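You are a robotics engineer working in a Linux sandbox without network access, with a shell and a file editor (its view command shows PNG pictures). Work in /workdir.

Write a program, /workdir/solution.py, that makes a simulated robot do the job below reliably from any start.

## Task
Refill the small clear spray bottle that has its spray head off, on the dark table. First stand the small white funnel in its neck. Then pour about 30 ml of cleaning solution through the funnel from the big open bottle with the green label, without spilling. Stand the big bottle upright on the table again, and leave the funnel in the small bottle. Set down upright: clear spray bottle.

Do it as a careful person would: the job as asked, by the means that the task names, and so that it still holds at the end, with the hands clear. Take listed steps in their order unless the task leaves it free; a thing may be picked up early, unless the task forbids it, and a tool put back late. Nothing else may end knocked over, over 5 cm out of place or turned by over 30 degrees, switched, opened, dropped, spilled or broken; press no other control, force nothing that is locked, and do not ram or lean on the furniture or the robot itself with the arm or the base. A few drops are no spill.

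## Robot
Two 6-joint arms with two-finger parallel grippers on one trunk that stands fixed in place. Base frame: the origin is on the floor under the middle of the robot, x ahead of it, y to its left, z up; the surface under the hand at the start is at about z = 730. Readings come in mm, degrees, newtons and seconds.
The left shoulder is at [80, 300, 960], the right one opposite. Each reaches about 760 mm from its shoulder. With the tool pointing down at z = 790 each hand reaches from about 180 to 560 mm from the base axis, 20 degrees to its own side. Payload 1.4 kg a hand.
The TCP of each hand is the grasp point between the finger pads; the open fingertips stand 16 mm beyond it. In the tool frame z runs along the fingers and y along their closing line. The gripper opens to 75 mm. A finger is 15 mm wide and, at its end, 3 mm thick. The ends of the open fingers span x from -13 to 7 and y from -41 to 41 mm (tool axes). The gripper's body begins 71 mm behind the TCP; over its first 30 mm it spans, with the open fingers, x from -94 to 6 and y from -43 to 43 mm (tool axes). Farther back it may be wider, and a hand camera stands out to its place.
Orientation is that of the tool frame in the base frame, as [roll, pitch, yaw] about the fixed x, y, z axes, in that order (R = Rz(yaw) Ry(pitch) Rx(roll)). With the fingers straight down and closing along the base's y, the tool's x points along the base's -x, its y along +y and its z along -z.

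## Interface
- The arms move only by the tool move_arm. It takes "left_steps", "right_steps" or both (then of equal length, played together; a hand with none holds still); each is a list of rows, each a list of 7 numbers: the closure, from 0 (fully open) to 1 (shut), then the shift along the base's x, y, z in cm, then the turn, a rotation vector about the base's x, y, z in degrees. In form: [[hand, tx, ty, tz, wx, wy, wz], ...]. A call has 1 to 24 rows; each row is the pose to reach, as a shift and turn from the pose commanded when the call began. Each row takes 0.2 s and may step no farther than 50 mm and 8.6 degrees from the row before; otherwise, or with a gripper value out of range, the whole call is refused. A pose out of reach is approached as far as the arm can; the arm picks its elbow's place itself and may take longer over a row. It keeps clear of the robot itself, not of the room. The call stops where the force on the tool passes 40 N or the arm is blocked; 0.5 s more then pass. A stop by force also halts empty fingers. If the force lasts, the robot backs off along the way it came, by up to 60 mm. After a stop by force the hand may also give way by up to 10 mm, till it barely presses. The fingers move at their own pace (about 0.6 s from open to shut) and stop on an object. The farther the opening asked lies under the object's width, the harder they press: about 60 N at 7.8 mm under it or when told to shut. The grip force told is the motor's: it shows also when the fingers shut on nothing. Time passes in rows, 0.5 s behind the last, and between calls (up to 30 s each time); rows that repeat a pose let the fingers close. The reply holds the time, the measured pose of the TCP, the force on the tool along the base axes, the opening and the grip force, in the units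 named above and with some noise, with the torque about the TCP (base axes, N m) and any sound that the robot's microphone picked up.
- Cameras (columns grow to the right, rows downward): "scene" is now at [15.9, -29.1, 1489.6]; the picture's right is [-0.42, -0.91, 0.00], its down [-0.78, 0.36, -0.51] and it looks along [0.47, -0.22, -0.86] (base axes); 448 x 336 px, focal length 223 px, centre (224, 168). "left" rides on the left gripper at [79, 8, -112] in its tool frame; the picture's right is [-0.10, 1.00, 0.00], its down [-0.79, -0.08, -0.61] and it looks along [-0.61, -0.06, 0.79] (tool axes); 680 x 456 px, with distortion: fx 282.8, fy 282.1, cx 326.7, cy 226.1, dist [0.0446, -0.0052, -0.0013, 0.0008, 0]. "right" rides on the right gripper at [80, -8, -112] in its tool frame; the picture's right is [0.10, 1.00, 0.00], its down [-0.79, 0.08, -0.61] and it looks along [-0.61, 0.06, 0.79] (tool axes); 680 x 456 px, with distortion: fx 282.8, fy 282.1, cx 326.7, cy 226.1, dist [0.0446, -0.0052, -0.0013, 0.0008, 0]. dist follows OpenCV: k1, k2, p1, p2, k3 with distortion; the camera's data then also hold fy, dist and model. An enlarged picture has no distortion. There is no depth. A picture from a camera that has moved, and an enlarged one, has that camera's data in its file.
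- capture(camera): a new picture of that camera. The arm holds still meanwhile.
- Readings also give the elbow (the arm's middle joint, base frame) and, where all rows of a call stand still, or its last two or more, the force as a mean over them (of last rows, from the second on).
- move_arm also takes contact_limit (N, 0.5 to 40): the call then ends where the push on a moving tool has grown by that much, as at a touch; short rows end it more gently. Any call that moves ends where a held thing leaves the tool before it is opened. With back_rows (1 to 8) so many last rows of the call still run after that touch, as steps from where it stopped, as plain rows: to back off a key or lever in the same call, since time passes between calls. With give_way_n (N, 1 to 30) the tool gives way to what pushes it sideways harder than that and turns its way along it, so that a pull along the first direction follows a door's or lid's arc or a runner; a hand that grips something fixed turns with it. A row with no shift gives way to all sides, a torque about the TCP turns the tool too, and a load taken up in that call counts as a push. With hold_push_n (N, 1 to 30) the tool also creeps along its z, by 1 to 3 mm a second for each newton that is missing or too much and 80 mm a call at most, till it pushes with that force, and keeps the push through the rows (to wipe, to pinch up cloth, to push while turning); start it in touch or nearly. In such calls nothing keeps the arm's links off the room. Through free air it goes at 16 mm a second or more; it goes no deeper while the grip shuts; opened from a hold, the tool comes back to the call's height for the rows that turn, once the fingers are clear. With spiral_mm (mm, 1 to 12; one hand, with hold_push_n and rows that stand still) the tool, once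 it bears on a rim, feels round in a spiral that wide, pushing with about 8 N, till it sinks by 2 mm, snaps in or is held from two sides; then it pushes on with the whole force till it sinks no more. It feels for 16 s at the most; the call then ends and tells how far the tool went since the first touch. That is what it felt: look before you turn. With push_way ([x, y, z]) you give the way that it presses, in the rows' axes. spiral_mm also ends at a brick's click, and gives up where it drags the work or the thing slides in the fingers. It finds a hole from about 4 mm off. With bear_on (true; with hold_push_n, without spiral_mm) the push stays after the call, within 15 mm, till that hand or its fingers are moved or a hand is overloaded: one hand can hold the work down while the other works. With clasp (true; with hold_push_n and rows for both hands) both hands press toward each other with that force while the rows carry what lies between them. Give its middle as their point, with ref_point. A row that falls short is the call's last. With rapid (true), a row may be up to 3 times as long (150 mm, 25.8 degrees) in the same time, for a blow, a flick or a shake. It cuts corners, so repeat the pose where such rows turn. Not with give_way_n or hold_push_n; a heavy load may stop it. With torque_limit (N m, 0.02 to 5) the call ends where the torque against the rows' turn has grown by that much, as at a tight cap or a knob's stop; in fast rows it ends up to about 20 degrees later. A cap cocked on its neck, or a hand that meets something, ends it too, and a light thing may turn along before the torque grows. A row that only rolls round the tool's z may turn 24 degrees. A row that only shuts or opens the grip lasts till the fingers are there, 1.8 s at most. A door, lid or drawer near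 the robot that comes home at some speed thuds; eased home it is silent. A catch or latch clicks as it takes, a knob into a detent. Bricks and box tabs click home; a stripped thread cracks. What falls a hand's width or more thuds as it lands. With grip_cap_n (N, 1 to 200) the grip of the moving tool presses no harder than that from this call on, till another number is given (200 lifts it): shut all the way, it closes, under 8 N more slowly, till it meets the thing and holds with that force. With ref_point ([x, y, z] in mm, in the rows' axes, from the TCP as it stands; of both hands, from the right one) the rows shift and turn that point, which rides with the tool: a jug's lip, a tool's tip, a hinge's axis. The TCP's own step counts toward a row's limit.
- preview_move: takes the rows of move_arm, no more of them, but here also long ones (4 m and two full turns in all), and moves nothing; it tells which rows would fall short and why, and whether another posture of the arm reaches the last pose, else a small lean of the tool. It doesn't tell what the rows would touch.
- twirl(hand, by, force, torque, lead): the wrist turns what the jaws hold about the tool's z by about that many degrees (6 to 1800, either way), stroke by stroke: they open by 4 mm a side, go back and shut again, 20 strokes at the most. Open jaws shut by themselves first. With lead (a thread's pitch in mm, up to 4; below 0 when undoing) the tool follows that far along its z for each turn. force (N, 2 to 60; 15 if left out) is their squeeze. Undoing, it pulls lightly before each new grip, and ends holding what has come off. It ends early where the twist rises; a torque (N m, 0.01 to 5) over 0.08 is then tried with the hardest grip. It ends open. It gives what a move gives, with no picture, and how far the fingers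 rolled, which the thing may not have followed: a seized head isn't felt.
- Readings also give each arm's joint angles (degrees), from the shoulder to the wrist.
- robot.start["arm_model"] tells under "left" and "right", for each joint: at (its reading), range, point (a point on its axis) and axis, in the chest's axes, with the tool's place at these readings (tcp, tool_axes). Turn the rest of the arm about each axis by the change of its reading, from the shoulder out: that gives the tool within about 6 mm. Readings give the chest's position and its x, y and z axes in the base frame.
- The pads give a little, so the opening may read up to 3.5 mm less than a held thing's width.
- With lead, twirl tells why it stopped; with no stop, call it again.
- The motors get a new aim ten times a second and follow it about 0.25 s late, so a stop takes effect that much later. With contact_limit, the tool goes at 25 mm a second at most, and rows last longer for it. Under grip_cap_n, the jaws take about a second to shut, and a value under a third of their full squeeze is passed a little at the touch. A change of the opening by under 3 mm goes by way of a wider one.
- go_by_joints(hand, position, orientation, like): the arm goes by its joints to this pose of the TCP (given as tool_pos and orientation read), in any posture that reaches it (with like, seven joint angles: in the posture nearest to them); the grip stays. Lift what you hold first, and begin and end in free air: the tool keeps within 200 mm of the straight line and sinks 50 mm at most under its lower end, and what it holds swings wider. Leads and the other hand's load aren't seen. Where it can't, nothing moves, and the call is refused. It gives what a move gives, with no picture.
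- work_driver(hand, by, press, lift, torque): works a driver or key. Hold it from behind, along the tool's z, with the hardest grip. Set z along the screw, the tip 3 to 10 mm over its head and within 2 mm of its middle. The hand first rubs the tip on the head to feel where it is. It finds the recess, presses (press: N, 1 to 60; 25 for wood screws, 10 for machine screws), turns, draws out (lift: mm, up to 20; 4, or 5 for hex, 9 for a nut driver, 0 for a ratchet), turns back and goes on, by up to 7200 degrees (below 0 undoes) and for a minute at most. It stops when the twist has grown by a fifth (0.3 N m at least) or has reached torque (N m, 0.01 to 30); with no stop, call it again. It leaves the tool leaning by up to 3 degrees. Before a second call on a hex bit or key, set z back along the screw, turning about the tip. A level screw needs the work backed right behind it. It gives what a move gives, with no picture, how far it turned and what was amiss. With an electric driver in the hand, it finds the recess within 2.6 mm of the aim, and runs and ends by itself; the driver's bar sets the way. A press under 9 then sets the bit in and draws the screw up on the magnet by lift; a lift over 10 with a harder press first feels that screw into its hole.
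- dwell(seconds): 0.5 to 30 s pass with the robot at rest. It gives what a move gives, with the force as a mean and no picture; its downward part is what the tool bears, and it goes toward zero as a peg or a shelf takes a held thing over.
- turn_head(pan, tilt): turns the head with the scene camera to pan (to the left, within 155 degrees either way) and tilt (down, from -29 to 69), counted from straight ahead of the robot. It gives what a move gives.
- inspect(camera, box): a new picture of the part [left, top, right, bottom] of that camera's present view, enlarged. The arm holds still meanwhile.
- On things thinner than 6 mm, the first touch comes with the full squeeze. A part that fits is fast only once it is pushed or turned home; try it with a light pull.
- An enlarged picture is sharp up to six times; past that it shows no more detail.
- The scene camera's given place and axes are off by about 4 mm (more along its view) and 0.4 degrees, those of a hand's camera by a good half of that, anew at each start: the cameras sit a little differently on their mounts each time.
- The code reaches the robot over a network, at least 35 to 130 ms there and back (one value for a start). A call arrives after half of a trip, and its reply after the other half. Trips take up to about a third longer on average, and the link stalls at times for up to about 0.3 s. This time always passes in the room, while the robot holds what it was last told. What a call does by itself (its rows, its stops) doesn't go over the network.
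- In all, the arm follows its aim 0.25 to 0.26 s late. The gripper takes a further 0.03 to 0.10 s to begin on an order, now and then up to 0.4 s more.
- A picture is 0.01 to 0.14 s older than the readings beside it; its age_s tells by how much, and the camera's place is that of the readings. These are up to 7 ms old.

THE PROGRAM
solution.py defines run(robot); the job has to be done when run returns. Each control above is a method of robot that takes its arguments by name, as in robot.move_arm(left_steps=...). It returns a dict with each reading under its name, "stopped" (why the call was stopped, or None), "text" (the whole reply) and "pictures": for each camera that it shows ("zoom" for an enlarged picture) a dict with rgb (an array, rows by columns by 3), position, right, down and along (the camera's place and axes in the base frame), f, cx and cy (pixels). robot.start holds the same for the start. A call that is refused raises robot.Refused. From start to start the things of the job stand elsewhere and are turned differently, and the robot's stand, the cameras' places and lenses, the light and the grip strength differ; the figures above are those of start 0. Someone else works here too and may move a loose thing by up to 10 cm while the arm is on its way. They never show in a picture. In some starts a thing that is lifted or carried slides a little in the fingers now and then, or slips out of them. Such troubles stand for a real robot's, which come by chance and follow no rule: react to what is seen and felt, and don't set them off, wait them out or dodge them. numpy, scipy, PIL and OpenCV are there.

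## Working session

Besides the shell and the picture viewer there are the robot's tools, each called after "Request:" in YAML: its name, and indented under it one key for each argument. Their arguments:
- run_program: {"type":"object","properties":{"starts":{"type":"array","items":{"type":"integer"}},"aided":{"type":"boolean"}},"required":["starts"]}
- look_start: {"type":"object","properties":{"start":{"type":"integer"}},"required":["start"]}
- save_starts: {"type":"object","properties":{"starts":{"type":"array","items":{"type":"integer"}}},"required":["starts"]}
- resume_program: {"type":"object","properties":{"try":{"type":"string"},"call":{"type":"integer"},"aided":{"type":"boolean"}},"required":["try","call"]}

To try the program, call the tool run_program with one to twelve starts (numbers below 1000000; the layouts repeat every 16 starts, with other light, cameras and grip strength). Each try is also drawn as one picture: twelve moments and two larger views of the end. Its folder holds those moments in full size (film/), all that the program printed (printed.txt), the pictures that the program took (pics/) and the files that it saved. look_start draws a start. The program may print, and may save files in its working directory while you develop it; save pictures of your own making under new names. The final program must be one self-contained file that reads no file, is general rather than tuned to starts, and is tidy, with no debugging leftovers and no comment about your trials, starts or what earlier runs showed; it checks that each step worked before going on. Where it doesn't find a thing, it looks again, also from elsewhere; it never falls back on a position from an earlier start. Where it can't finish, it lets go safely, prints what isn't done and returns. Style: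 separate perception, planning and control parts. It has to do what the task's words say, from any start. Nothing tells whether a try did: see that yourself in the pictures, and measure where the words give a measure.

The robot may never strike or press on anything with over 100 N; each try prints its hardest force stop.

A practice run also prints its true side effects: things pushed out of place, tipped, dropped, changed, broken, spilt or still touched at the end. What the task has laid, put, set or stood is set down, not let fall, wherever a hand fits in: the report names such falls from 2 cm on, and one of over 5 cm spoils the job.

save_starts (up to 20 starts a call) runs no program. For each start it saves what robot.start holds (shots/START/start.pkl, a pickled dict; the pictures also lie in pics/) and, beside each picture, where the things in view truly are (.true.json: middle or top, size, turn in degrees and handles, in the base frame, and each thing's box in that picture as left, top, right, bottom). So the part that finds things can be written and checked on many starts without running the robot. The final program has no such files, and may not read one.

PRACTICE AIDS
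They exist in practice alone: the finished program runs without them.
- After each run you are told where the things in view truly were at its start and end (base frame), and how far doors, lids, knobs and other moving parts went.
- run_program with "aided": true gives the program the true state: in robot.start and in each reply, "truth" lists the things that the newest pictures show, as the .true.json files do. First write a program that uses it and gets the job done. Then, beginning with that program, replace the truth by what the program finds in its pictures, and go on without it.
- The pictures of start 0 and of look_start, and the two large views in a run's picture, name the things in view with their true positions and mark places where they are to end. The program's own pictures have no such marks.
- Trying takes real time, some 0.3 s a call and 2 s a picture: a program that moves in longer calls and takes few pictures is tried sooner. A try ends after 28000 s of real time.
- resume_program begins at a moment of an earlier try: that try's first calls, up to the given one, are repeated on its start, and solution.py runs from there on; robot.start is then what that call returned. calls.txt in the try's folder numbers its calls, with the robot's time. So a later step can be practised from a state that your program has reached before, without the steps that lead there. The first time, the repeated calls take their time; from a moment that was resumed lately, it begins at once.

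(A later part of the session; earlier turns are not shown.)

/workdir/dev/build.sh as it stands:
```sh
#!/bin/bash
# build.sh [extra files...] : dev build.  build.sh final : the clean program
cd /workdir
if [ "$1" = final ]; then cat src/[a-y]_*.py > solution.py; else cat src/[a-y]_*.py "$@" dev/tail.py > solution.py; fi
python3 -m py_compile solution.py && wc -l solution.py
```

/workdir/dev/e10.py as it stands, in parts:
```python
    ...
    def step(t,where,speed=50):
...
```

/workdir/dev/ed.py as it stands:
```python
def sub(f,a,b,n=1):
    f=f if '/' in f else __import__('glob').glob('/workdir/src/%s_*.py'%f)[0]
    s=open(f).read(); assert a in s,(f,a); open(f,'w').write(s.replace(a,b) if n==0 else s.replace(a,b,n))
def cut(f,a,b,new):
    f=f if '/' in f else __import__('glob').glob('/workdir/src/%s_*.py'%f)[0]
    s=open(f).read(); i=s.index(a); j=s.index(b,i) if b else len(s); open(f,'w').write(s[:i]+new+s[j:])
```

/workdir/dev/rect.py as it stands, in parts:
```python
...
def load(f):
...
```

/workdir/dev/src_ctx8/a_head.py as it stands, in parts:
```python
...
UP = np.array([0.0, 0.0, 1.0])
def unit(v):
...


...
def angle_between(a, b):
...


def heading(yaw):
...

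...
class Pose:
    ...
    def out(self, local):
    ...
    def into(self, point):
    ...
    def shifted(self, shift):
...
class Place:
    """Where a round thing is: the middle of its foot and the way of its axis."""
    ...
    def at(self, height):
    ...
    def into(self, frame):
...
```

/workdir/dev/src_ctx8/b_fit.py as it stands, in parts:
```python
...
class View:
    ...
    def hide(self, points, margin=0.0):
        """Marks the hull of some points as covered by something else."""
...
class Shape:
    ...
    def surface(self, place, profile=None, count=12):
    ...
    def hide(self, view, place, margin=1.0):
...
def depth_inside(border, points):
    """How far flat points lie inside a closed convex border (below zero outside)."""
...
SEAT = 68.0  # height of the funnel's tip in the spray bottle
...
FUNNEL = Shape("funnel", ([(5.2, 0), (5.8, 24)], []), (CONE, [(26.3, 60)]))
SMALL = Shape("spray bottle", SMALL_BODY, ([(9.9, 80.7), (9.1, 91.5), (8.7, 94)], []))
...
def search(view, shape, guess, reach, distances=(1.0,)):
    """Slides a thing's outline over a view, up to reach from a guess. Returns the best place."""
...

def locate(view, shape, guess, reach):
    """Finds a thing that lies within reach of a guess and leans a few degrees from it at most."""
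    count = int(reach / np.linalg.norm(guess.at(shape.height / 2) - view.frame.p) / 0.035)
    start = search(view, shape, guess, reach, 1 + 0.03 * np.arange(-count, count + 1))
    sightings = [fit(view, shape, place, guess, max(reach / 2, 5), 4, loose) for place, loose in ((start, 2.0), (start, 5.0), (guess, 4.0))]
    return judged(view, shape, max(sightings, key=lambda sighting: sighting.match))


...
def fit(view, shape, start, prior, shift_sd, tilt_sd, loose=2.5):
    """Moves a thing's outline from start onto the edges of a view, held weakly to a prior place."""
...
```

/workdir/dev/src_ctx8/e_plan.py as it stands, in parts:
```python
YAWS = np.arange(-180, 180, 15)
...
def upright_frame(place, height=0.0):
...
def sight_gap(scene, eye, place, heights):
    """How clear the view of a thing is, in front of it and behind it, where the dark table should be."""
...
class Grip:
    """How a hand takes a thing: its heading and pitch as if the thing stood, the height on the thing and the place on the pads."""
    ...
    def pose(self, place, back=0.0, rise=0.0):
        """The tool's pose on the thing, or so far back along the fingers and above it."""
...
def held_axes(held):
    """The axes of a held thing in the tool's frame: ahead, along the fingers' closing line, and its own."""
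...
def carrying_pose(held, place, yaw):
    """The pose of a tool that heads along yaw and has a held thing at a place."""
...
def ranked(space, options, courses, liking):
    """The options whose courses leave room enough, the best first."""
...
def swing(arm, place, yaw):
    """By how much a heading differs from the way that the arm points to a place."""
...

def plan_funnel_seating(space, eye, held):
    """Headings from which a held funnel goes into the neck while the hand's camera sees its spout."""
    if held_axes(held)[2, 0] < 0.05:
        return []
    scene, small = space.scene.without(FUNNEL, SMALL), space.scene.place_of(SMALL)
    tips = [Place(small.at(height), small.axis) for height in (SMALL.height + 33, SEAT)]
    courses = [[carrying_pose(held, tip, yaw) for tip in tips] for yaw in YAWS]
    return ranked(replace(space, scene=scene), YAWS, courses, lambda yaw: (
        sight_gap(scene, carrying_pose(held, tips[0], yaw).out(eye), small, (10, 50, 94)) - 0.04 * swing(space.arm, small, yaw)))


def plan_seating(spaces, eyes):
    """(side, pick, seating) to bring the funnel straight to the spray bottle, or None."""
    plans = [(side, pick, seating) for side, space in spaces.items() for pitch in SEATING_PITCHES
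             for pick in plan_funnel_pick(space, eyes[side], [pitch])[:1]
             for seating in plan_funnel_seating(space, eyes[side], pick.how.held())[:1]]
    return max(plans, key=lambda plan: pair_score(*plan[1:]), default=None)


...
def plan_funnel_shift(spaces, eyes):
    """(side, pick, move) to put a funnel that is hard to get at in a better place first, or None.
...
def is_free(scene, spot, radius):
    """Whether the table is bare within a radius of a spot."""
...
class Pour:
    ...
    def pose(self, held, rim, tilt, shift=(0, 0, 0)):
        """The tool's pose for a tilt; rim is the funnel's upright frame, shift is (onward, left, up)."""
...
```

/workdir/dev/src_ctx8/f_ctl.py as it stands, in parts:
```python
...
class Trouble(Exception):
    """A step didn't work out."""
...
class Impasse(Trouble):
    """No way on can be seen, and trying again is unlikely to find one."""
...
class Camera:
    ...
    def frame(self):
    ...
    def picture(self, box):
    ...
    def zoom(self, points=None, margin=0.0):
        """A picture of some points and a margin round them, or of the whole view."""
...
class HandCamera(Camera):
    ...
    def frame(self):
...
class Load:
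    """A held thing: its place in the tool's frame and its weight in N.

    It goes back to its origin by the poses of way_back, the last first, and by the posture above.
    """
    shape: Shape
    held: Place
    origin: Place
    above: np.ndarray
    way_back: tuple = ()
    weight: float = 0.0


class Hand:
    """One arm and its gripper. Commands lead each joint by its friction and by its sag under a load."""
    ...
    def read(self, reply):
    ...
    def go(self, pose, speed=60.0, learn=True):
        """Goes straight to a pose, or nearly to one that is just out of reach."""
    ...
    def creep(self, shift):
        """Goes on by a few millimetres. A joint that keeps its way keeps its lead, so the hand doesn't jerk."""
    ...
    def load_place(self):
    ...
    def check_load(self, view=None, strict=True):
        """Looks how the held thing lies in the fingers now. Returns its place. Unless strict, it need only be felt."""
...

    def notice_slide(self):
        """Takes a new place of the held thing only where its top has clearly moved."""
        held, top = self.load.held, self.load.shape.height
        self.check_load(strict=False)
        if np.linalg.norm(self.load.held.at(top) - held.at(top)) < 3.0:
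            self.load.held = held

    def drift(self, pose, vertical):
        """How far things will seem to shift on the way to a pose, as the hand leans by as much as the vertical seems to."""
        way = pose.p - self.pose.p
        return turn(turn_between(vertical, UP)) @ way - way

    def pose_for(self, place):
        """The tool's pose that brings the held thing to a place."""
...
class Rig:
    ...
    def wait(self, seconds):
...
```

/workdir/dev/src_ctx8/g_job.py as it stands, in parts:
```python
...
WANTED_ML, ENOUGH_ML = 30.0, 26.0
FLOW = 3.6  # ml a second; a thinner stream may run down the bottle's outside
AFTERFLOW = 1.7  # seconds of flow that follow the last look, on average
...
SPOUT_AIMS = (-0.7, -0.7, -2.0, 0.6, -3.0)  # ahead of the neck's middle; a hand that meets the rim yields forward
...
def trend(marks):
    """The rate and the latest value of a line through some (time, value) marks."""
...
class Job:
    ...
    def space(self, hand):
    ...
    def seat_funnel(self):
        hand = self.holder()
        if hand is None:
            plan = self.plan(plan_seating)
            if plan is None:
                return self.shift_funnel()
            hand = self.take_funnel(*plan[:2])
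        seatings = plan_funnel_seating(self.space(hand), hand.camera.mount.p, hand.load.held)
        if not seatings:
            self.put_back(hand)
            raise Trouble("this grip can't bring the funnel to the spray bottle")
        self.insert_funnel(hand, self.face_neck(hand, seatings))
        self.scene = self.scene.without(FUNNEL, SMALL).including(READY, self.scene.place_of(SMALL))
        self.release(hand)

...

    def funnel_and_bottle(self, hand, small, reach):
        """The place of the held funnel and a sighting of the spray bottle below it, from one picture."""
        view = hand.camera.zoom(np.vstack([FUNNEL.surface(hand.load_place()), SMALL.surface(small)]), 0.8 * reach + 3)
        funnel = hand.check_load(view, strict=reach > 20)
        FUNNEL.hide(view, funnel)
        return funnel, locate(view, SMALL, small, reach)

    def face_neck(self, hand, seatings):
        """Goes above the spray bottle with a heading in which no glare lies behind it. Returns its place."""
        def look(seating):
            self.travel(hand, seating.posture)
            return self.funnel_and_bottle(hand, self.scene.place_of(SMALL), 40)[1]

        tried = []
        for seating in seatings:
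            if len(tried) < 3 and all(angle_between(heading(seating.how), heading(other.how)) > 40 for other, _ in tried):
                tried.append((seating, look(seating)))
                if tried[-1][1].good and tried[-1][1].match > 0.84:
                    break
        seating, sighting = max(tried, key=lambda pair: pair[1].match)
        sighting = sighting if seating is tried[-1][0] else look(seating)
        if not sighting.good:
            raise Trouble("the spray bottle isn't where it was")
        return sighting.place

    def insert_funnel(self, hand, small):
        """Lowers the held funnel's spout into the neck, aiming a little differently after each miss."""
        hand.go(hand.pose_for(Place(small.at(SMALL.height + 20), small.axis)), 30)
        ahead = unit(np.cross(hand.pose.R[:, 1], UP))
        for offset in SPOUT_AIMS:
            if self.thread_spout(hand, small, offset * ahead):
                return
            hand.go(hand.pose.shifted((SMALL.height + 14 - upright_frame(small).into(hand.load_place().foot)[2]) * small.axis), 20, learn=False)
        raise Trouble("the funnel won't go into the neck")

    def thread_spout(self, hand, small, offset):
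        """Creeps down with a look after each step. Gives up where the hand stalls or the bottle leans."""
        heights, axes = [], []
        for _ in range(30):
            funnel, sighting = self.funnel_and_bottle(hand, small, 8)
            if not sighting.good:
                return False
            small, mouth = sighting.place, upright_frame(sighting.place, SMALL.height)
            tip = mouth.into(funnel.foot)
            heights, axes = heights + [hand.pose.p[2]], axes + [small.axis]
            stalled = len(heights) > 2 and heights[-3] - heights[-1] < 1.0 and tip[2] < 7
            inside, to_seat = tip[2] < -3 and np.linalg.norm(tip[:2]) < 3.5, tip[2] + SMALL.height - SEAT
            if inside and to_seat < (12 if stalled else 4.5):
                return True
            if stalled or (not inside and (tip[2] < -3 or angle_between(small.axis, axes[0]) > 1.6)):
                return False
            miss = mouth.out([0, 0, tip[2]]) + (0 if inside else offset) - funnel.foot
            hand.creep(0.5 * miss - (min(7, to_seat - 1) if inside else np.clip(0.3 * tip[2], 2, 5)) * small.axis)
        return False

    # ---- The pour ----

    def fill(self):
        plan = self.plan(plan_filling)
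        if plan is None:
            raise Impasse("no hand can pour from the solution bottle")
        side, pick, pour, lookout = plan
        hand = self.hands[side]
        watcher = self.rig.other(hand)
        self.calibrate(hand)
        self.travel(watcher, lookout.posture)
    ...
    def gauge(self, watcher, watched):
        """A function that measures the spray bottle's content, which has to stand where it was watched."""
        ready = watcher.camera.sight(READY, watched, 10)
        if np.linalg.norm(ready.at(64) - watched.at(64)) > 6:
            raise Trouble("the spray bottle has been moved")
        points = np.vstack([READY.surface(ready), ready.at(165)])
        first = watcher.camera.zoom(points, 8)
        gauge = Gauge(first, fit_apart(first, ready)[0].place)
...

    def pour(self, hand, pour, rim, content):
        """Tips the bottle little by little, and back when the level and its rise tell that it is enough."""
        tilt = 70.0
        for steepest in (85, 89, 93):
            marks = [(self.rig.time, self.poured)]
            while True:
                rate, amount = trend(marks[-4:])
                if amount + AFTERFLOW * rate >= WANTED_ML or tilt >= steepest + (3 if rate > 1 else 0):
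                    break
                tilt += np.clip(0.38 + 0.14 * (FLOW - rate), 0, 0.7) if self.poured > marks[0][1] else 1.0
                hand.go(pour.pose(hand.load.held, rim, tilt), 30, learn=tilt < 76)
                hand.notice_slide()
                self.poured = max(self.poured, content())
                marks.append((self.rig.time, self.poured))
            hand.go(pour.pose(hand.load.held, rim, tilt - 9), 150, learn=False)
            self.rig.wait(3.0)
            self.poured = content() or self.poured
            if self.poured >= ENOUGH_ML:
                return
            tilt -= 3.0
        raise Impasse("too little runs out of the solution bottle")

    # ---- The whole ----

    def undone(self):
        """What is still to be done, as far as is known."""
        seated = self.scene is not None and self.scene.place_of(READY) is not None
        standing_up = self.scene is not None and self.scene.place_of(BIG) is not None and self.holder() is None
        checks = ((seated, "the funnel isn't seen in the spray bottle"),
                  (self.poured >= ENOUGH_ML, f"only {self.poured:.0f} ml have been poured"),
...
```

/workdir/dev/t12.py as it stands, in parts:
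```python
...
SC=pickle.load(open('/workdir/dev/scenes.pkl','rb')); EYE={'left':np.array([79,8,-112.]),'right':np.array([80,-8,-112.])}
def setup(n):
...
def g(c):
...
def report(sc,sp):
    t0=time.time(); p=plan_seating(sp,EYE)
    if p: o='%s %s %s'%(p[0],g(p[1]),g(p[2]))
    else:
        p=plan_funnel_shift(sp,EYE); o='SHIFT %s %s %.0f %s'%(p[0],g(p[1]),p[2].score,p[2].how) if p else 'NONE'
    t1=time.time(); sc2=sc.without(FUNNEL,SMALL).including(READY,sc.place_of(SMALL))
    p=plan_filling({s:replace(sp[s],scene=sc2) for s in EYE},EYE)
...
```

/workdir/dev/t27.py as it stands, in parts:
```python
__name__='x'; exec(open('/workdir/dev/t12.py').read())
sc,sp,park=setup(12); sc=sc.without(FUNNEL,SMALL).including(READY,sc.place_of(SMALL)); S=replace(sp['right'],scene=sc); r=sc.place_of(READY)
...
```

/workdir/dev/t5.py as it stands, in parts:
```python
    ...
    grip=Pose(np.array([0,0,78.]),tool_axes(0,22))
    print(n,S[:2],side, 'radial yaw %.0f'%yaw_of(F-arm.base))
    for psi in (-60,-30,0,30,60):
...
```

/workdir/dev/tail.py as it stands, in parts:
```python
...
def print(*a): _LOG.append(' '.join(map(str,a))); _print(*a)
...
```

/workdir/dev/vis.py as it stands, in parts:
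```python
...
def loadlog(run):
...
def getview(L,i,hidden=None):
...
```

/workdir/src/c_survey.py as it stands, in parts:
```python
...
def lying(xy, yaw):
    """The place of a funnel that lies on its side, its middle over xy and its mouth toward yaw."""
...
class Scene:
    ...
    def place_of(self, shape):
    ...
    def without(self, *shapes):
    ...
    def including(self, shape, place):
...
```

```bash
cd /workdir; cat dev/t12.py; cat > dev/t18.py <<'E'
# lying funnel planner test
__name__='x'; exec(open('/workdir/dev/t12.py').read())
def cases(n,S=0,K=4):
    rng=np.random.default_rng(100*S+n); sc=setup(n)[0]; f=sc.place_of(FUNNEL)
    for k in range(K):
        while True:
            xy=f.foot[:2]+rng.uniform(50,100)*heading(rng.uniform(0,360))[:2]; yaw=rng.uniform(-180,180); xy2=xy+28*heading(yaw)[:2]
            if is_free(sc.without(FUNNEL),xy,36) and is_free(sc.without(FUNNEL),xy2,32) and depth_inside(sc.table,xy2)>30 and xy2[0]>190: break
        yield xy2,yaw
def attempt(n,xy,yaw):
    sc,sp,park=setup(n); s2=sc.including(FUNNEL,lying(xy,yaw)); t0=time.time(); o='NONE'
    for gap in (6,2,-2):
        sp2={s:replace(sp[s],scene=s2,least_gap=gap) for s in sp}
        p=plan_seating(sp2,EYE)
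        if p: o='%s %s %s'%(p[0],g(p[1]),g(p[2])); break
        p=plan_funnel_shift(sp2,EYE)
        if p: o='SHIFT %s %s %.0f'%(p[0],g(p[1]),p[2].score); break
    print(n,xy.round(),'yaw %.0f'%yaw,'gap',gap,o,'%.0fs'%(time.time()-t0),flush=True)
if sys.argv[0].endswith('t18.py'):
  for n in [int(a) for a in sys.argv[1:]] or sorted(SC):
    for xy,yaw in cases(n,int(os.environ.get('S',0)),int(os.environ.get('K',4))): attempt(n,xy,yaw)
E
export OMP_NUM_THREADS=1 OPENBLAS_NUM_THREADS=1; (timeout 560 python3 dev/t18.py 0 1 2 3 4 5 6 > /tmp/a.txt & timeout 560 python3 dev/t18.py 7 8 9 10 11 12 14 15 > /tmp/b.txt; wait); cat /tmp/a.txt /tmp/b.txt | cut -c1-110
```

```text
exec(open('/workdir/dev/vis.py').read())
SC=pickle.load(open('/workdir/dev/scenes.pkl','rb')); EYE={'left':np.array([79,8,-112.]),'right':np.array([80,-8,-112.])}
def setup(n):
    d=SC[n]; sc=Scene(d['table'],[(SH[a],Place(b,UP)) for a,b in d['things']],d['litter'])
    arms={s:Arm(d['start'],s) for s in EYE}; park={s:park_posture(arms[s]) for s in EYE}
    body={s:arms[s].body(park[s],hand_balls(75)) for s in EYE}; room=room_border(sc.table,np.vstack(list(body.values())))
    return sc,{s:Space(arms[s],sc,room,body[OTHER[s]],hand_balls(75)) for s in EYE},park
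def g(c):
    h=c.how
    if not hasattr(h,'yaw'): return '%.0f(y%.0f)'%(c.score,h)
    return '%.0f(y%.0f %s)'%(c.score,h.yaw,'k%d'%h.skew if hasattr(h,'skew') else 'p%d h%d'%(h.pitch,h.height))
def report(sc,sp):
    t0=time.time(); p=plan_seating(sp,EYE)
    if p: o='%s %s %s'%(p[0],g(p[1]),g(p[2]))
    else:
        p=plan_funnel_shift(sp,EYE); o='SHIFT %s %s %.0f %s'%(p[0],g(p[1]),p[2].score,p[2].how) if p else 'NONE'
    t1=time.time(); sc2=sc.without(FUNNEL,SMALL).including(READY,sc.place_of(SMALL))
    p=plan_filling({s:replace(sp[s],scene=sc2) for s in EYE},EYE)
    if p:
        e=p[3].how[2]-sc2.place_of(READY).at(40); o+=' | %s %s %s L%.0f az%.0f el%.0f d%.0f'%(p[0],g(p[1]),g(p[2]),p[3].score,yaw_of(e),90-angle_between(e,UP),np.linalg.norm(e))
    else: o+=' | NONE'
    return o+' %.0fs %.0fs'%(t1-t0,time.time()-t1)
if __name__=='__main__':
  for n in [int(a) for a in sys.argv[1:]] or sorted(SC):
    sc,sp,park=setup(n); print(n,report(sc,sp),flush=True)
0 [371.   2.] yaw -165 gap 6 SHIFT right -10(y15 p160 h57) 17 5s
0 [ 404. -105.] yaw 149 gap 6 SHIFT left -23(y339 p140 h57) 9 6s
0 [503. -25.] yaw 83 gap 6 left 7(y83 p55 h57) 27(y-45) 1s
0 [ 474. -110.] yaw 15 gap -2 SHIFT right -26(y5 p-10 h57) 7 7s
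1 [ 304. -117.] yaw -28 gap 6 SHIFT right -0(y-28 p20 h57) 17 4s
1 [ 266. -136.] yaw 18 gap 6 right 6(y18 p40 h57) 28(y15) 0s
1 [ 344. -239.] yaw 14 gap 6 SHIFT right -14(y24 p0 h57) 8 5s
1 [ 341. -285.] yaw -71 gap 6 SHIFT right -6(y-61 p30 h57) 9 4s
2 [248. 114.] yaw 113 gap 6 SHIFT left -13(y303 p140 h57) 9 5s
2 [238.  23.] yaw 82 gap 6 SHIFT right 3(y82 p30 h57) 17 4s
2 [338.  20.] yaw -81 gap 6 SHIFT right -2(y99 p120 h57) 15 4s
2 [268. -48.] yaw -28 gap 6 SHIFT left 1(y-28 p20 h57) 16 4s
3 [363. 293.] yaw 108 gap 6 left 7(y108 p55 h57) 25(y30) 1s
3 [459. 245.] yaw -24 gap -2 SHIFT left -32(y-4 p-30 h57) 1 7s
3 [410. 302.] yaw 84 gap -2 NONE 2s
3 [352. 250.] yaw 6 gap 6 SHIFT left -4(y6 p0 h57) 16 6s
4 [222.  -6.] yaw 171 gap 6 SHIFT right -27(y351 p200 h57) 11 4s
4 [324. -56.] yaw -44 gap 6 right 8(y-44 p55 h57) 28(y0) 1s
4 [368.  97.] yaw 134 gap 6 SHIFT left 1(y314 p110 h57) 14 10s
4 [437. -52.] yaw -8 gap 6 SHIFT right -3(y-8 p10 h57) 17 9s
5 [ 485. -177.] yaw -42 gap 6 SHIFT right -12(y-42 p-20 h57) 14 10s
5 [ 445. -169.] yaw -162 gap 6 SHIFT right 1(y18 p110 h57) 15 10s
5 [ 452. -175.] yaw 143 gap 6 right 6(y143 p55 h57) 20(y-30) 1s
5 [ 360. -124.] yaw -3 gap 6 SHIFT right 3(y-3 p30 h57) 18 5s
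6 [259. -19.] yaw -47 gap 6 right 7(y-47 p55 h57) 21(y105) 1s
6 [370. -47.] yaw 48 gap 6 left 8(y48 p55 h57) 13(y-120) 1s
6 [254.  36.] yaw 65 gap 6 left 7(y65 p55 h57) 13(y-120) 1s
6 [319. -22.] yaw 126 gap 6 right 4(y126 p48 h57) 22(y105) 1s
7 [331.  46.] yaw 99 gap 6 SHIFT right 0(y99 p20 h57) 17 4s
7 [284.  48.] yaw 107 gap 6 SHIFT right 0(y107 p20 h57) 17 4s
7 [239.  89.] yaw 2 gap 6 left 1(y2 p48 h57) 28(y-45) 1s
7 [340.  92.] yaw 105 gap 6 SHIFT left -1(y285 p110 h57) 15 5s
8 [343. -14.] yaw -65 gap 6 SHIFT left -9(y-65 p-10 h57) 16 6s
8 [348. -66.] yaw -39 gap 6 SHIFT right -19(y151 p160 h57) 11 5s
8 [270.  62.] yaw -87 gap 6 left 4(y-87 p40 h57) 27(y-45) 1s
8 [274.  98.] yaw 113 gap 6 SHIFT right -3(y113 p10 h57) 17 5s
9 [256. -54.] yaw -170 gap 6 SHIFT right -19(y10 p180 h57) 17 3s
9 [264.  -8.] yaw 175 gap 6 SHIFT left -16(y355 p180 h57) 18 4s
9 [290. -25.] yaw 75 gap 6 left -4(y65 p40 h57) 23(y-45) 1s
9 [248. -54.] yaw -148 gap 6 SHIFT right -18(y32 p180 h57) 17 4s
10 [540. 119.] yaw 118 gap 6 SHIFT left -0(y298 p110 h57) 12 16s
10 [452. -26.] yaw -131 gap 6 SHIFT right 1(y49 p110 h57) 14 12s
10 [599. -83.] yaw -27 gap 6 SHIFT right -13(y-27 p-20 h57) 12 12s
10 [ 587. -111.] yaw -58 gap 6 SHIFT right -20(y-48 p-10 h57) 7 5s
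11 [555.  56.] yaw 37 gap 6 SHIFT right -9(y37 p-20 h57) 15 5s
11 [595.  93.] yaw 154 gap 6 SHIFT left 1(y334 p110 h57) 13 6s
11 [599.  87.] yaw 161 gap 6 SHIFT left 1(y341 p110 h57) 13 6s
11 [562. 101.] yaw 4 gap 6 SHIFT left -8(y4 p-10 h57) 13 11s
12 [410. 150.] yaw -112 gap 6 left 6(y-112 p48 h57) 26(y30) 1s
12 [323. 217.] yaw -97 gap 6 left 5(y-97 p48 h57) 26(y30) 1s
12 [401. 269.] yaw 143 gap 6 SHIFT left -1(y323 p120 h57) 16 6s
12 [382. 238.] yaw -30 gap 6 SHIFT left -3(y-30 p10 h57) 17 5s
14 [428. -16.] yaw 73 gap 6 SHIFT right -2(y73 p10 h57) 16 75s
14 [ 446. -177.] yaw 17 gap 2 SHIFT left -25(y7 p-30 h57) 8 10s
14 [505. -16.] yaw 54 gap 6 SHIFT right -5(y54 p0 h57) 14 18s
14 [476. -26.] yaw -13 gap 6 SHIFT left -5(y-13 p0 h57) 16 10s
15 [ 423. -314.] yaw -56 gap -2 NONE 2s
15 [ 309. -259.] yaw -127 gap 6 right 1(y-127 p40 h57) 28(y-15) 1s
15 [ 352. -150.] yaw -15 gap 6 right 2(y-15 p40 h57) 28(y-15) 0s
15 [ 377. -287.] yaw 124 gap 6 right 6(y124 p55 h57) 28(y-15) 1s
```

```bash
cd /workdir; cat > dev/t32.py <<'E'
# insertion views: refit with a held lean
exec(open('/workdir/dev/vis.py').read())
SD=float(os.environ.get('SD',0.5))
for r in sys.argv[1:]:
    L=loadlog(r); seq={}
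    for F in L['fits']:
        if L['views'][F['view']]['cam']!='scene': seq.setdefault(F['view'],[]).append(F)
    print(r); first=None; out=[]
    for vi,Fs in seq.items():
        S=[F for F in Fs if F['shape']=='spray bottle']; Fu=[F for F in Fs if F['shape']=='funnel']
        if not S or not Fu: continue
        old=max(S,key=lambda F:F['match']); fu=max(Fu,key=lambda F:F['match']); po=Place(old['foot'],old['axis'])
        v=getview(L,vi,S[0]['hidden']); ahead=unit(np.cross(v.frame.R[:,0],UP))*-1
        if S[0]['a'][0]>6:
            first=cur=po; out.append('\n  FIRST s%.2f m%.2f'%(old['seen'],old['match'])); m0=None; continue
        guess=Place(cur.at(94)-94*first.axis,first.axis)
        st=search(v,SMALL,guess,8,1+0.03*np.arange(-1,2))
        s=max([fit(v,SMALL,p,guess,5,SD,l) for p,l in ((st,2.0),(st,5.0),(guess,4.0))],key=lambda s:s.match); cur=s.place
        if m0 is None: m0=cur.at(94); o0=po.at(94)
        t=upright_frame(cur,94).into(fu['foot']); to=upright_frame(po,94).into(fu['foot'])
        if to[2]>-6: out.append('z%.0f a%.1f/%.1f d%.1f/%.1f |'%(t[2],t@ahead,to@ahead,np.linalg.norm(cur.at(94)-m0),np.linalg.norm(po.at(94)-o0)))
    print(' '.join(out))
E
python3 dev/t32.py 33:80 33:84 33:87 33:90 33:94 33:95 28:66 27:73
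```

```text
33:80

  FIRST s0.99 m0.78 
  FIRST s1.00 m0.94 z19 a-0.3/-0.3 d0.0/0.0 | z14 a0.1/0.1 d0.7/0.7 | z10 a0.2/0.2 d0.8/0.8 | z6 a1.0/1.1 d0.7/0.7 | z4 a0.6/0.6 d0.8/0.8 | z3 a1.3/1.4 d0.9/0.9 | z1 a-0.1/-0.1 d2.0/2.0 | z-3 a1.8/1.8 d1.6/1.6 | z-4 a0.6/0.6 d2.0/2.0 |
33:84

  FIRST s1.00 m0.91 z19 a-1.0/-0.9 d0.0/0.0 | z13 a0.7/0.7 d0.7/0.7 | z9 a1.3/1.3 d0.3/0.3 | z8 a1.0/1.0 d0.6/0.6 | z6 a0.6/0.6 d0.8/0.7 | z4 a-0.3/-0.3 d0.6/0.6 | z2 a-0.2/-0.1 d0.7/0.7 | z-1 a0.8/0.8 d0.7/0.7 | z-3 a2.0/2.1 d0.5/0.5 |
33:87

  FIRST s0.96 m0.85 z15 a0.4/0.4 d0.0/0.0 | z10 a1.2/1.2 d0.9/0.9 | z8 a0.0/0.0 d1.1/1.1 | z5 a1.6/1.6 d0.9/0.9 | z3 a1.3/1.3 d1.3/1.3 | z1 a-0.0/-0.1 d1.4/1.4 | z-0 a-0.8/-0.8 d1.7/1.7 | z-3 a1.2/1.2 d1.7/1.7 | z-6 a0.8/0.8 d2.3/2.3 |
33:90

  FIRST s0.59 m0.95 z15 a3.2/3.2 d0.0/0.0 | z12 a2.4/2.4 d0.2/0.3 | z8 a0.8/0.9 d0.5/0.5 | z5 a1.7/1.8 d0.6/0.6 | z3 a1.4/1.4 d0.7/0.7 | z1 a0.9/0.9 d0.8/0.8 | z-1 a0.2/0.2 d0.9/0.9 |
33:94

  FIRST s1.00 m0.95 z20 a-2.4/-2.4 d0.0/0.0 | z13 a-0.2/-0.2 d0.7/0.7 | z11 a-1.6/-1.6 d0.5/0.5 | z8 a-0.9/-0.9 d0.9/0.9 | z5 a-0.1/-0.1 d1.1/1.1 | z1 a2.1/2.1 d1.4/1.4 | z-0 a0.7/0.8 d0.9/0.9 | z-3 a1.5/1.5 d1.2/1.2 | z-3 a1.3/1.4 d1.2/1.2 | z-5 a1.0/1.1 d1.2/1.2 |
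33:95

  FIRST s0.35 m1.00 z23 a-3.2/-3.2 d0.0/0.0 | z16 a-0.4/-0.3 d0.5/0.5 | z12 a-1.2/-1.2 d1.2/1.2 | z8 a0.4/-0.6 d1.5/1.8 | z10 a3.2/4.1 d0.7/0.8 | z6 a0.4/1.2 d1.3/1.3 | z6 a-1.0/-1.1 d1.5/1.5 | z11 a-0.9/-0.9 d0.8/0.8 | z13 a-3.1/-3.0 d0.8/0.7 | z7 a0.1/0.1 d0.9/1.0 | z6 a1.3/0.5 d1.0/1.7 | z10 a2.2/2.1 d0.9/0.9 | z7 a-0.6/-1.4 d1.0/1.4 | z5 a-0.6/-1.4 d1.1/1.5 | z9 a0.6/0.5 d1.0/1.0 | z9 a-0.8/-0.8 d0.8/0.8 | z6 a2.3/2.2 d1.0/1.1 | z3 a3.0/2.9 d1.1/1.2 | z1 a2.7/2.8 d0.9/0.8 | z0 a1.6/1.8 d1.2/1.4 | z0 a-1.0/2.2 d3.7/6.4 | 
  FIRST s0.36 m1.00 z19 a-1.2/-1.2 d0.0/0.0 | z13 a-0.1/-0.1 d1.0/1.0 | z8 a1.3/1.2 d1.2/1.2 | z4 a0.4/0.2 d1.2/1.3 | z3 a-0.4/-0.5 d1.0/1.1 | z-0 a0.5/0.4 d1.5/1.6 | z-1 a0.6/0.5 d1.4/1.5 | z-4 a0.6/0.5 d1.7/1.8 |
28:66

  FIRST s0.39 m1.00 z23 a0.4/-0.5 d0.0/0.0 | z15 a-1.2/-2.0 d0.8/0.9 | z13 a-1.3/-2.2 d2.2/2.3 | z9 a-1.4/-2.4 d2.3/2.5 | z3 a0.8/-0.3 d2.4/2.8 | z3 a0.8/-0.3 d2.2/2.7 | z-1 a0.7/-0.3 d2.2/2.7 | z-2 a0.1/-0.9 d0.9/1.9 | z-3 a0.3/-0.7 d1.1/2.0 |
27:73

  FIRST s0.73 m0.96 z16 a1.8/1.8 d0.0/0.0 | z12 a0.3/0.3 d1.0/1.0 | z5 a-0.3/-0.3 d1.5/1.5 | z3 a-0.3/-0.3 d1.7/1.8 | z1 a0.1/0.1 d1.8/1.8 | z-3 a1.2/1.1 d2.1/2.1 | z-4 a0.6/0.5 d2.2/2.2 |
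```

```bash
cd /workdir; python3 - <<'E'
exec(open('dev/ed.py').read())
sub('b','''def locate(view, shape, guess, reach):
    """Finds a thing that lies within reach of a guess and leans a few degrees from it at most."""''','''def locate(view, shape, guess, reach, lean=4.0):
    """Finds a thing that lies within reach of a guess and leans from it by about so much at most."""''')
sub('b',"max(reach / 2, 5), 4, loose)","max(reach / 2, 5), lean, loose)")
cut('e','def plan_funnel_seating','def plan_seating','''def plan_funnel_seating(space, eye, held):
    """Headings from which a held funnel goes into the neck while the hand's camera sees its spout.

    Each course begins so far back that the camera sees the spray bottle down to its foot.
    """
    forward, _, upward = held_axes(held)[2]
    if forward < 0.05 or upward > -0.4:
        return []
    scene, small = space.scene.without(FUNNEL, SMALL), space.scene.place_of(SMALL)
    stations = ((SMALL.height + 33, max(SMALL.radius + (eye[0] - 6 - 190 * forward) / upward, 0)), (SMALL.height + 33, 0), (SEAT, 0))
    courses = {yaw: [carrying_pose(held, Place(small.at(height) - back * heading(yaw), small.axis), yaw)
                     for height, back in stations] for yaw in YAWS}
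    return ranked(replace(space, scene=scene), YAWS, list(courses.values()), lambda yaw: (
        min(sight_gap(scene, pose.out(eye), small, (10, 50, 94)) for pose in courses[yaw][:2]) - 0.04 * swing(space.arm, small, yaw)))


''')
cut('g','    def funnel_and_bottle','    def face_neck','''    def funnel_and_bottle(self, hand, small, reach, lean):
        """The place of the held funnel and a sighting of the spray bottle below it, from one picture."""
        view = hand.camera.zoom(np.vstack([FUNNEL.surface(hand.load_place()), SMALL.surface(small)]), 0.8 * reach + 3)
        funnel = hand.check_load(view, strict=reach > 20)
        FUNNEL.hide(view, funnel)
        return funnel, locate(view, SMALL, small, reach, lean)

''')
sub('g',"self.scene.place_of(SMALL), 40)[1]","self.scene.place_of(SMALL), 40, 4.0)[1]")
cut('g','    def insert_funnel','    # ---- The pour','''    def insert_funnel(self, hand, small):
        """Lowers the held funnel's spout into the neck, aiming a little differently after each miss."""
        above = hand.pose_for(Place(small.at(SMALL.height + 20), small.axis))
        drift = hand.drift(above, small.axis)
        hand.go(above.shifted(drift), 45)
        small, ahead = Place(small.foot + drift, small.axis), unit(np.cross(hand.pose.R[:, 1], UP))
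        for offset in SPOUT_AIMS:
            if self.thread_spout(hand, small, offset * ahead):
                return
            tip = upright_frame(small, SMALL.height).into(hand.load_place().foot)
            hand.go(hand.pose.shifted((14 - tip[2]) * small.axis), 20, learn=False)
        raise Trouble("the funnel won't go into the neck")

    def thread_spout(self, hand, small, offset):
        """Creeps down with a look after each step. Gives up where the hand stalls or the bottle yields."""
        heights, places = [], []
        for _ in range(30):
            funnel, sighting = self.funnel_and_bottle(hand, small, 8 if places else 14, 0.6)
            if sighting.seen < 0.1 or sighting.match < 0.5:
                return False
            small, mouth = sighting.place, upright_frame(sighting.place, SMALL.height)
            tip = mouth.into(funnel.foot)
            heights, places = heights + [hand.pose.p[2]], places + [small]
            stalled = len(heights) > 2 and heights[-3] - heights[-1] < 1.0 and tip[2] < 7
            inside, to_seat = tip[2] < -3 and np.linalg.norm(tip[:2]) < 3.5, tip[2] + SMALL.height - SEAT
            if inside and to_seat < (12 if stalled else 4.5):
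                return True
            yields = angle_between(small.axis, places[0].axis) > 1.6 or np.linalg.norm(mouth.p - places[-2:][0].at(SMALL.height)) > 2.3
            if stalled or (not inside and (tip[2] < -3 or (yields and tip[2] < 4))):
                return False
            miss = mouth.out([0, 0, tip[2]]) + (0 if inside else offset) - funnel.foot
            descent = min(7, to_seat - 1) if inside else np.clip(0.3 * tip[2], 2, 5)
            if not inside and tip[2] < 5 and np.linalg.norm(miss) > 2.6:
                if tip[2] < 1.5:
                    return False
                descent, heights = 0.0, []
            hand.creep(0.5 * miss - descent * small.axis)
        return False

''')
sub('g','''        if np.linalg.norm(ready.at(64) - watched.at(64)) > 6:
''','''        if np.any(np.abs(watcher.camera.frame().into([ready.at(64), watched.at(64)]).T @ [1, -1]) > (6, 6, 20)):
''')
cut('g','    def pour(self','    # ---- The whole','''    def pour(self, hand, pour, rim, content):
        """Pours in one go or more, and measures after each when the funnel has run dry."""
        tilt = 70.0
        for steepest in (85, 87, 89, 91, 93):
            tilt = self.tip_over(hand, pour, rim, content, tilt, steepest)
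            hand.go(pour.pose(hand.load.held, rim, tilt - 9), 150, learn=False)
            self.rig.wait(3.0)
            self.poured = content() or self.poured
            if self.poured >= ENOUGH_ML:
                return
            hand.check_load(strict=False)
            tilt -= 5.0
        raise Impasse("too little runs out of the solution bottle")

    def tip_over(self, hand, pour, rim, content, tilt, steepest):
        """Tips the bottle on little by little, till the level and its rise tell that it is enough or the bottle slides."""
        marks = [(self.rig.time, self.poured)]
        while True:
            rate, amount = trend(marks[-4:])
            if amount + AFTERFLOW * rate >= WANTED_ML or tilt >= steepest + (3 if rate > 1 else 0):
                return tilt
            tilt += np.clip(0.38 + 0.14 * (FLOW - rate), 0, 0.7) if self.poured > 0 else 1.0
            hand.go(pour.pose(hand.load.held, rim, tilt), 30, learn=tilt < 76)
            if hand.notice_slide():
                return tilt
            self.poured = max(self.poured, content())
            marks.append((self.rig.time, self.poured))

''')
cut('f','    def notice_slide','    def drift','''    def notice_slide(self):
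        """Whether the held thing's top has clearly moved in the fingers. Only then is its new place taken."""
        held, top = self.load.held, self.load.shape.height
        self.check_load(strict=False)
        if np.linalg.norm(self.load.held.at(top) - held.at(top)) < 3.0:
            self.load.held = held
        return self.load.held is not held

''')
sub('g','''        seatings = plan_funnel_seating(self.space(hand), hand.camera.mount.p, hand.load.held)
        if not seatings:
''','''        seatings = plan_funnel_seating(self.space(hand), hand.camera.mount.p, hand.load.held)
        hand.load.uses += 1
        if not seatings or hand.load.uses > 3:
''')
sub('f','''    weight: float = 0.0

''','''    weight: float = 0.0
    uses: int = 0  # how often a step has been begun with this grip

''')
E
export OMP_NUM_THREADS=1 OPENBLAS_NUM_THREADS=1; cat > dev/t33.py <<'E'
__name__='x'; exec(open('/workdir/dev/t12.py').read())
for n in sorted(SC):
    sc,sp,park=setup(n); p=plan_seating(sp,EYE); o=[]
    for pitch in (55,48,40):
        o.append([round(max([c.score for c in plan_funnel_seating(sp[s],EYE[s],Grip(0,pitch,57,(-4,0,5)).held())],default=-99)) for s in sp])
    print(n,p and '%s %s %s'%(p[0],g(p[1]),g(p[2])),o)
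E
python3 dev/t33.py
```

```text
0 right 27(y30 p70 h57) 28(y45) [[25, 27], [25, 27], [24, 27]]
1 right 27(y45 p70 h57) 28(y15) [[-99, 28], [-99, 27], [20, 22]]
2 right 27(y60 p70 h57) 28(y30) [[27, 28], [26, 28], [26, 27]]
3 right 25(y60 p55 h57) 28(y45) [[25, 28], [22, 28], [20, 28]]
4 right 27(y45 p70 h57) 28(y0) [[-99, 28], [-99, 28], [-99, 28]]
5 right 25(y15 p80 h57) 21(y75) [[-99, 20], [-99, 16], [-99, 11]]
6 right 24(y60 p80 h57) 27(y0) [[13, -99], [19, -99], [19, -99]]
7 right 27(y75 p70 h57) 28(y30) [[28, 28], [27, 28], [26, 28]]
8 right 27(y75 p70 h57) 28(y30) [[27, 28], [27, 28], [27, 27]]
9 None [[-99, 27], [-99, 27], [23, 27]]
10 right 26(y30 p62 h57) 28(y0) [[-99, 27], [-99, 27], [-99, 27]]
11 right 23(y30 p48 h57) 28(y30) [[-99, 28], [-99, 28], [25, 28]]
12 left 27(y-15 p70 h57) 27(y-15) [[26, 28], [26, 28], [23, 28]]
14 right 27(y15 p70 h57) 28(y15) [[-99, 28], [-99, 28], [-99, 28]]
15 right 27(y15 p70 h57) 28(y-15) [[-99, 28], [-99, 28], [-99, 19]]
```

```bash
cd /workdir; sed -i 's/_wrap(Job,.funnel_and_bottle.,lambda s,r,\*a:/_wrap(Job,"funnel_and_bottle",lambda s,r,*a,**k:/' dev/tail.py; dev/build.sh
```

```text
1942 solution.py
```

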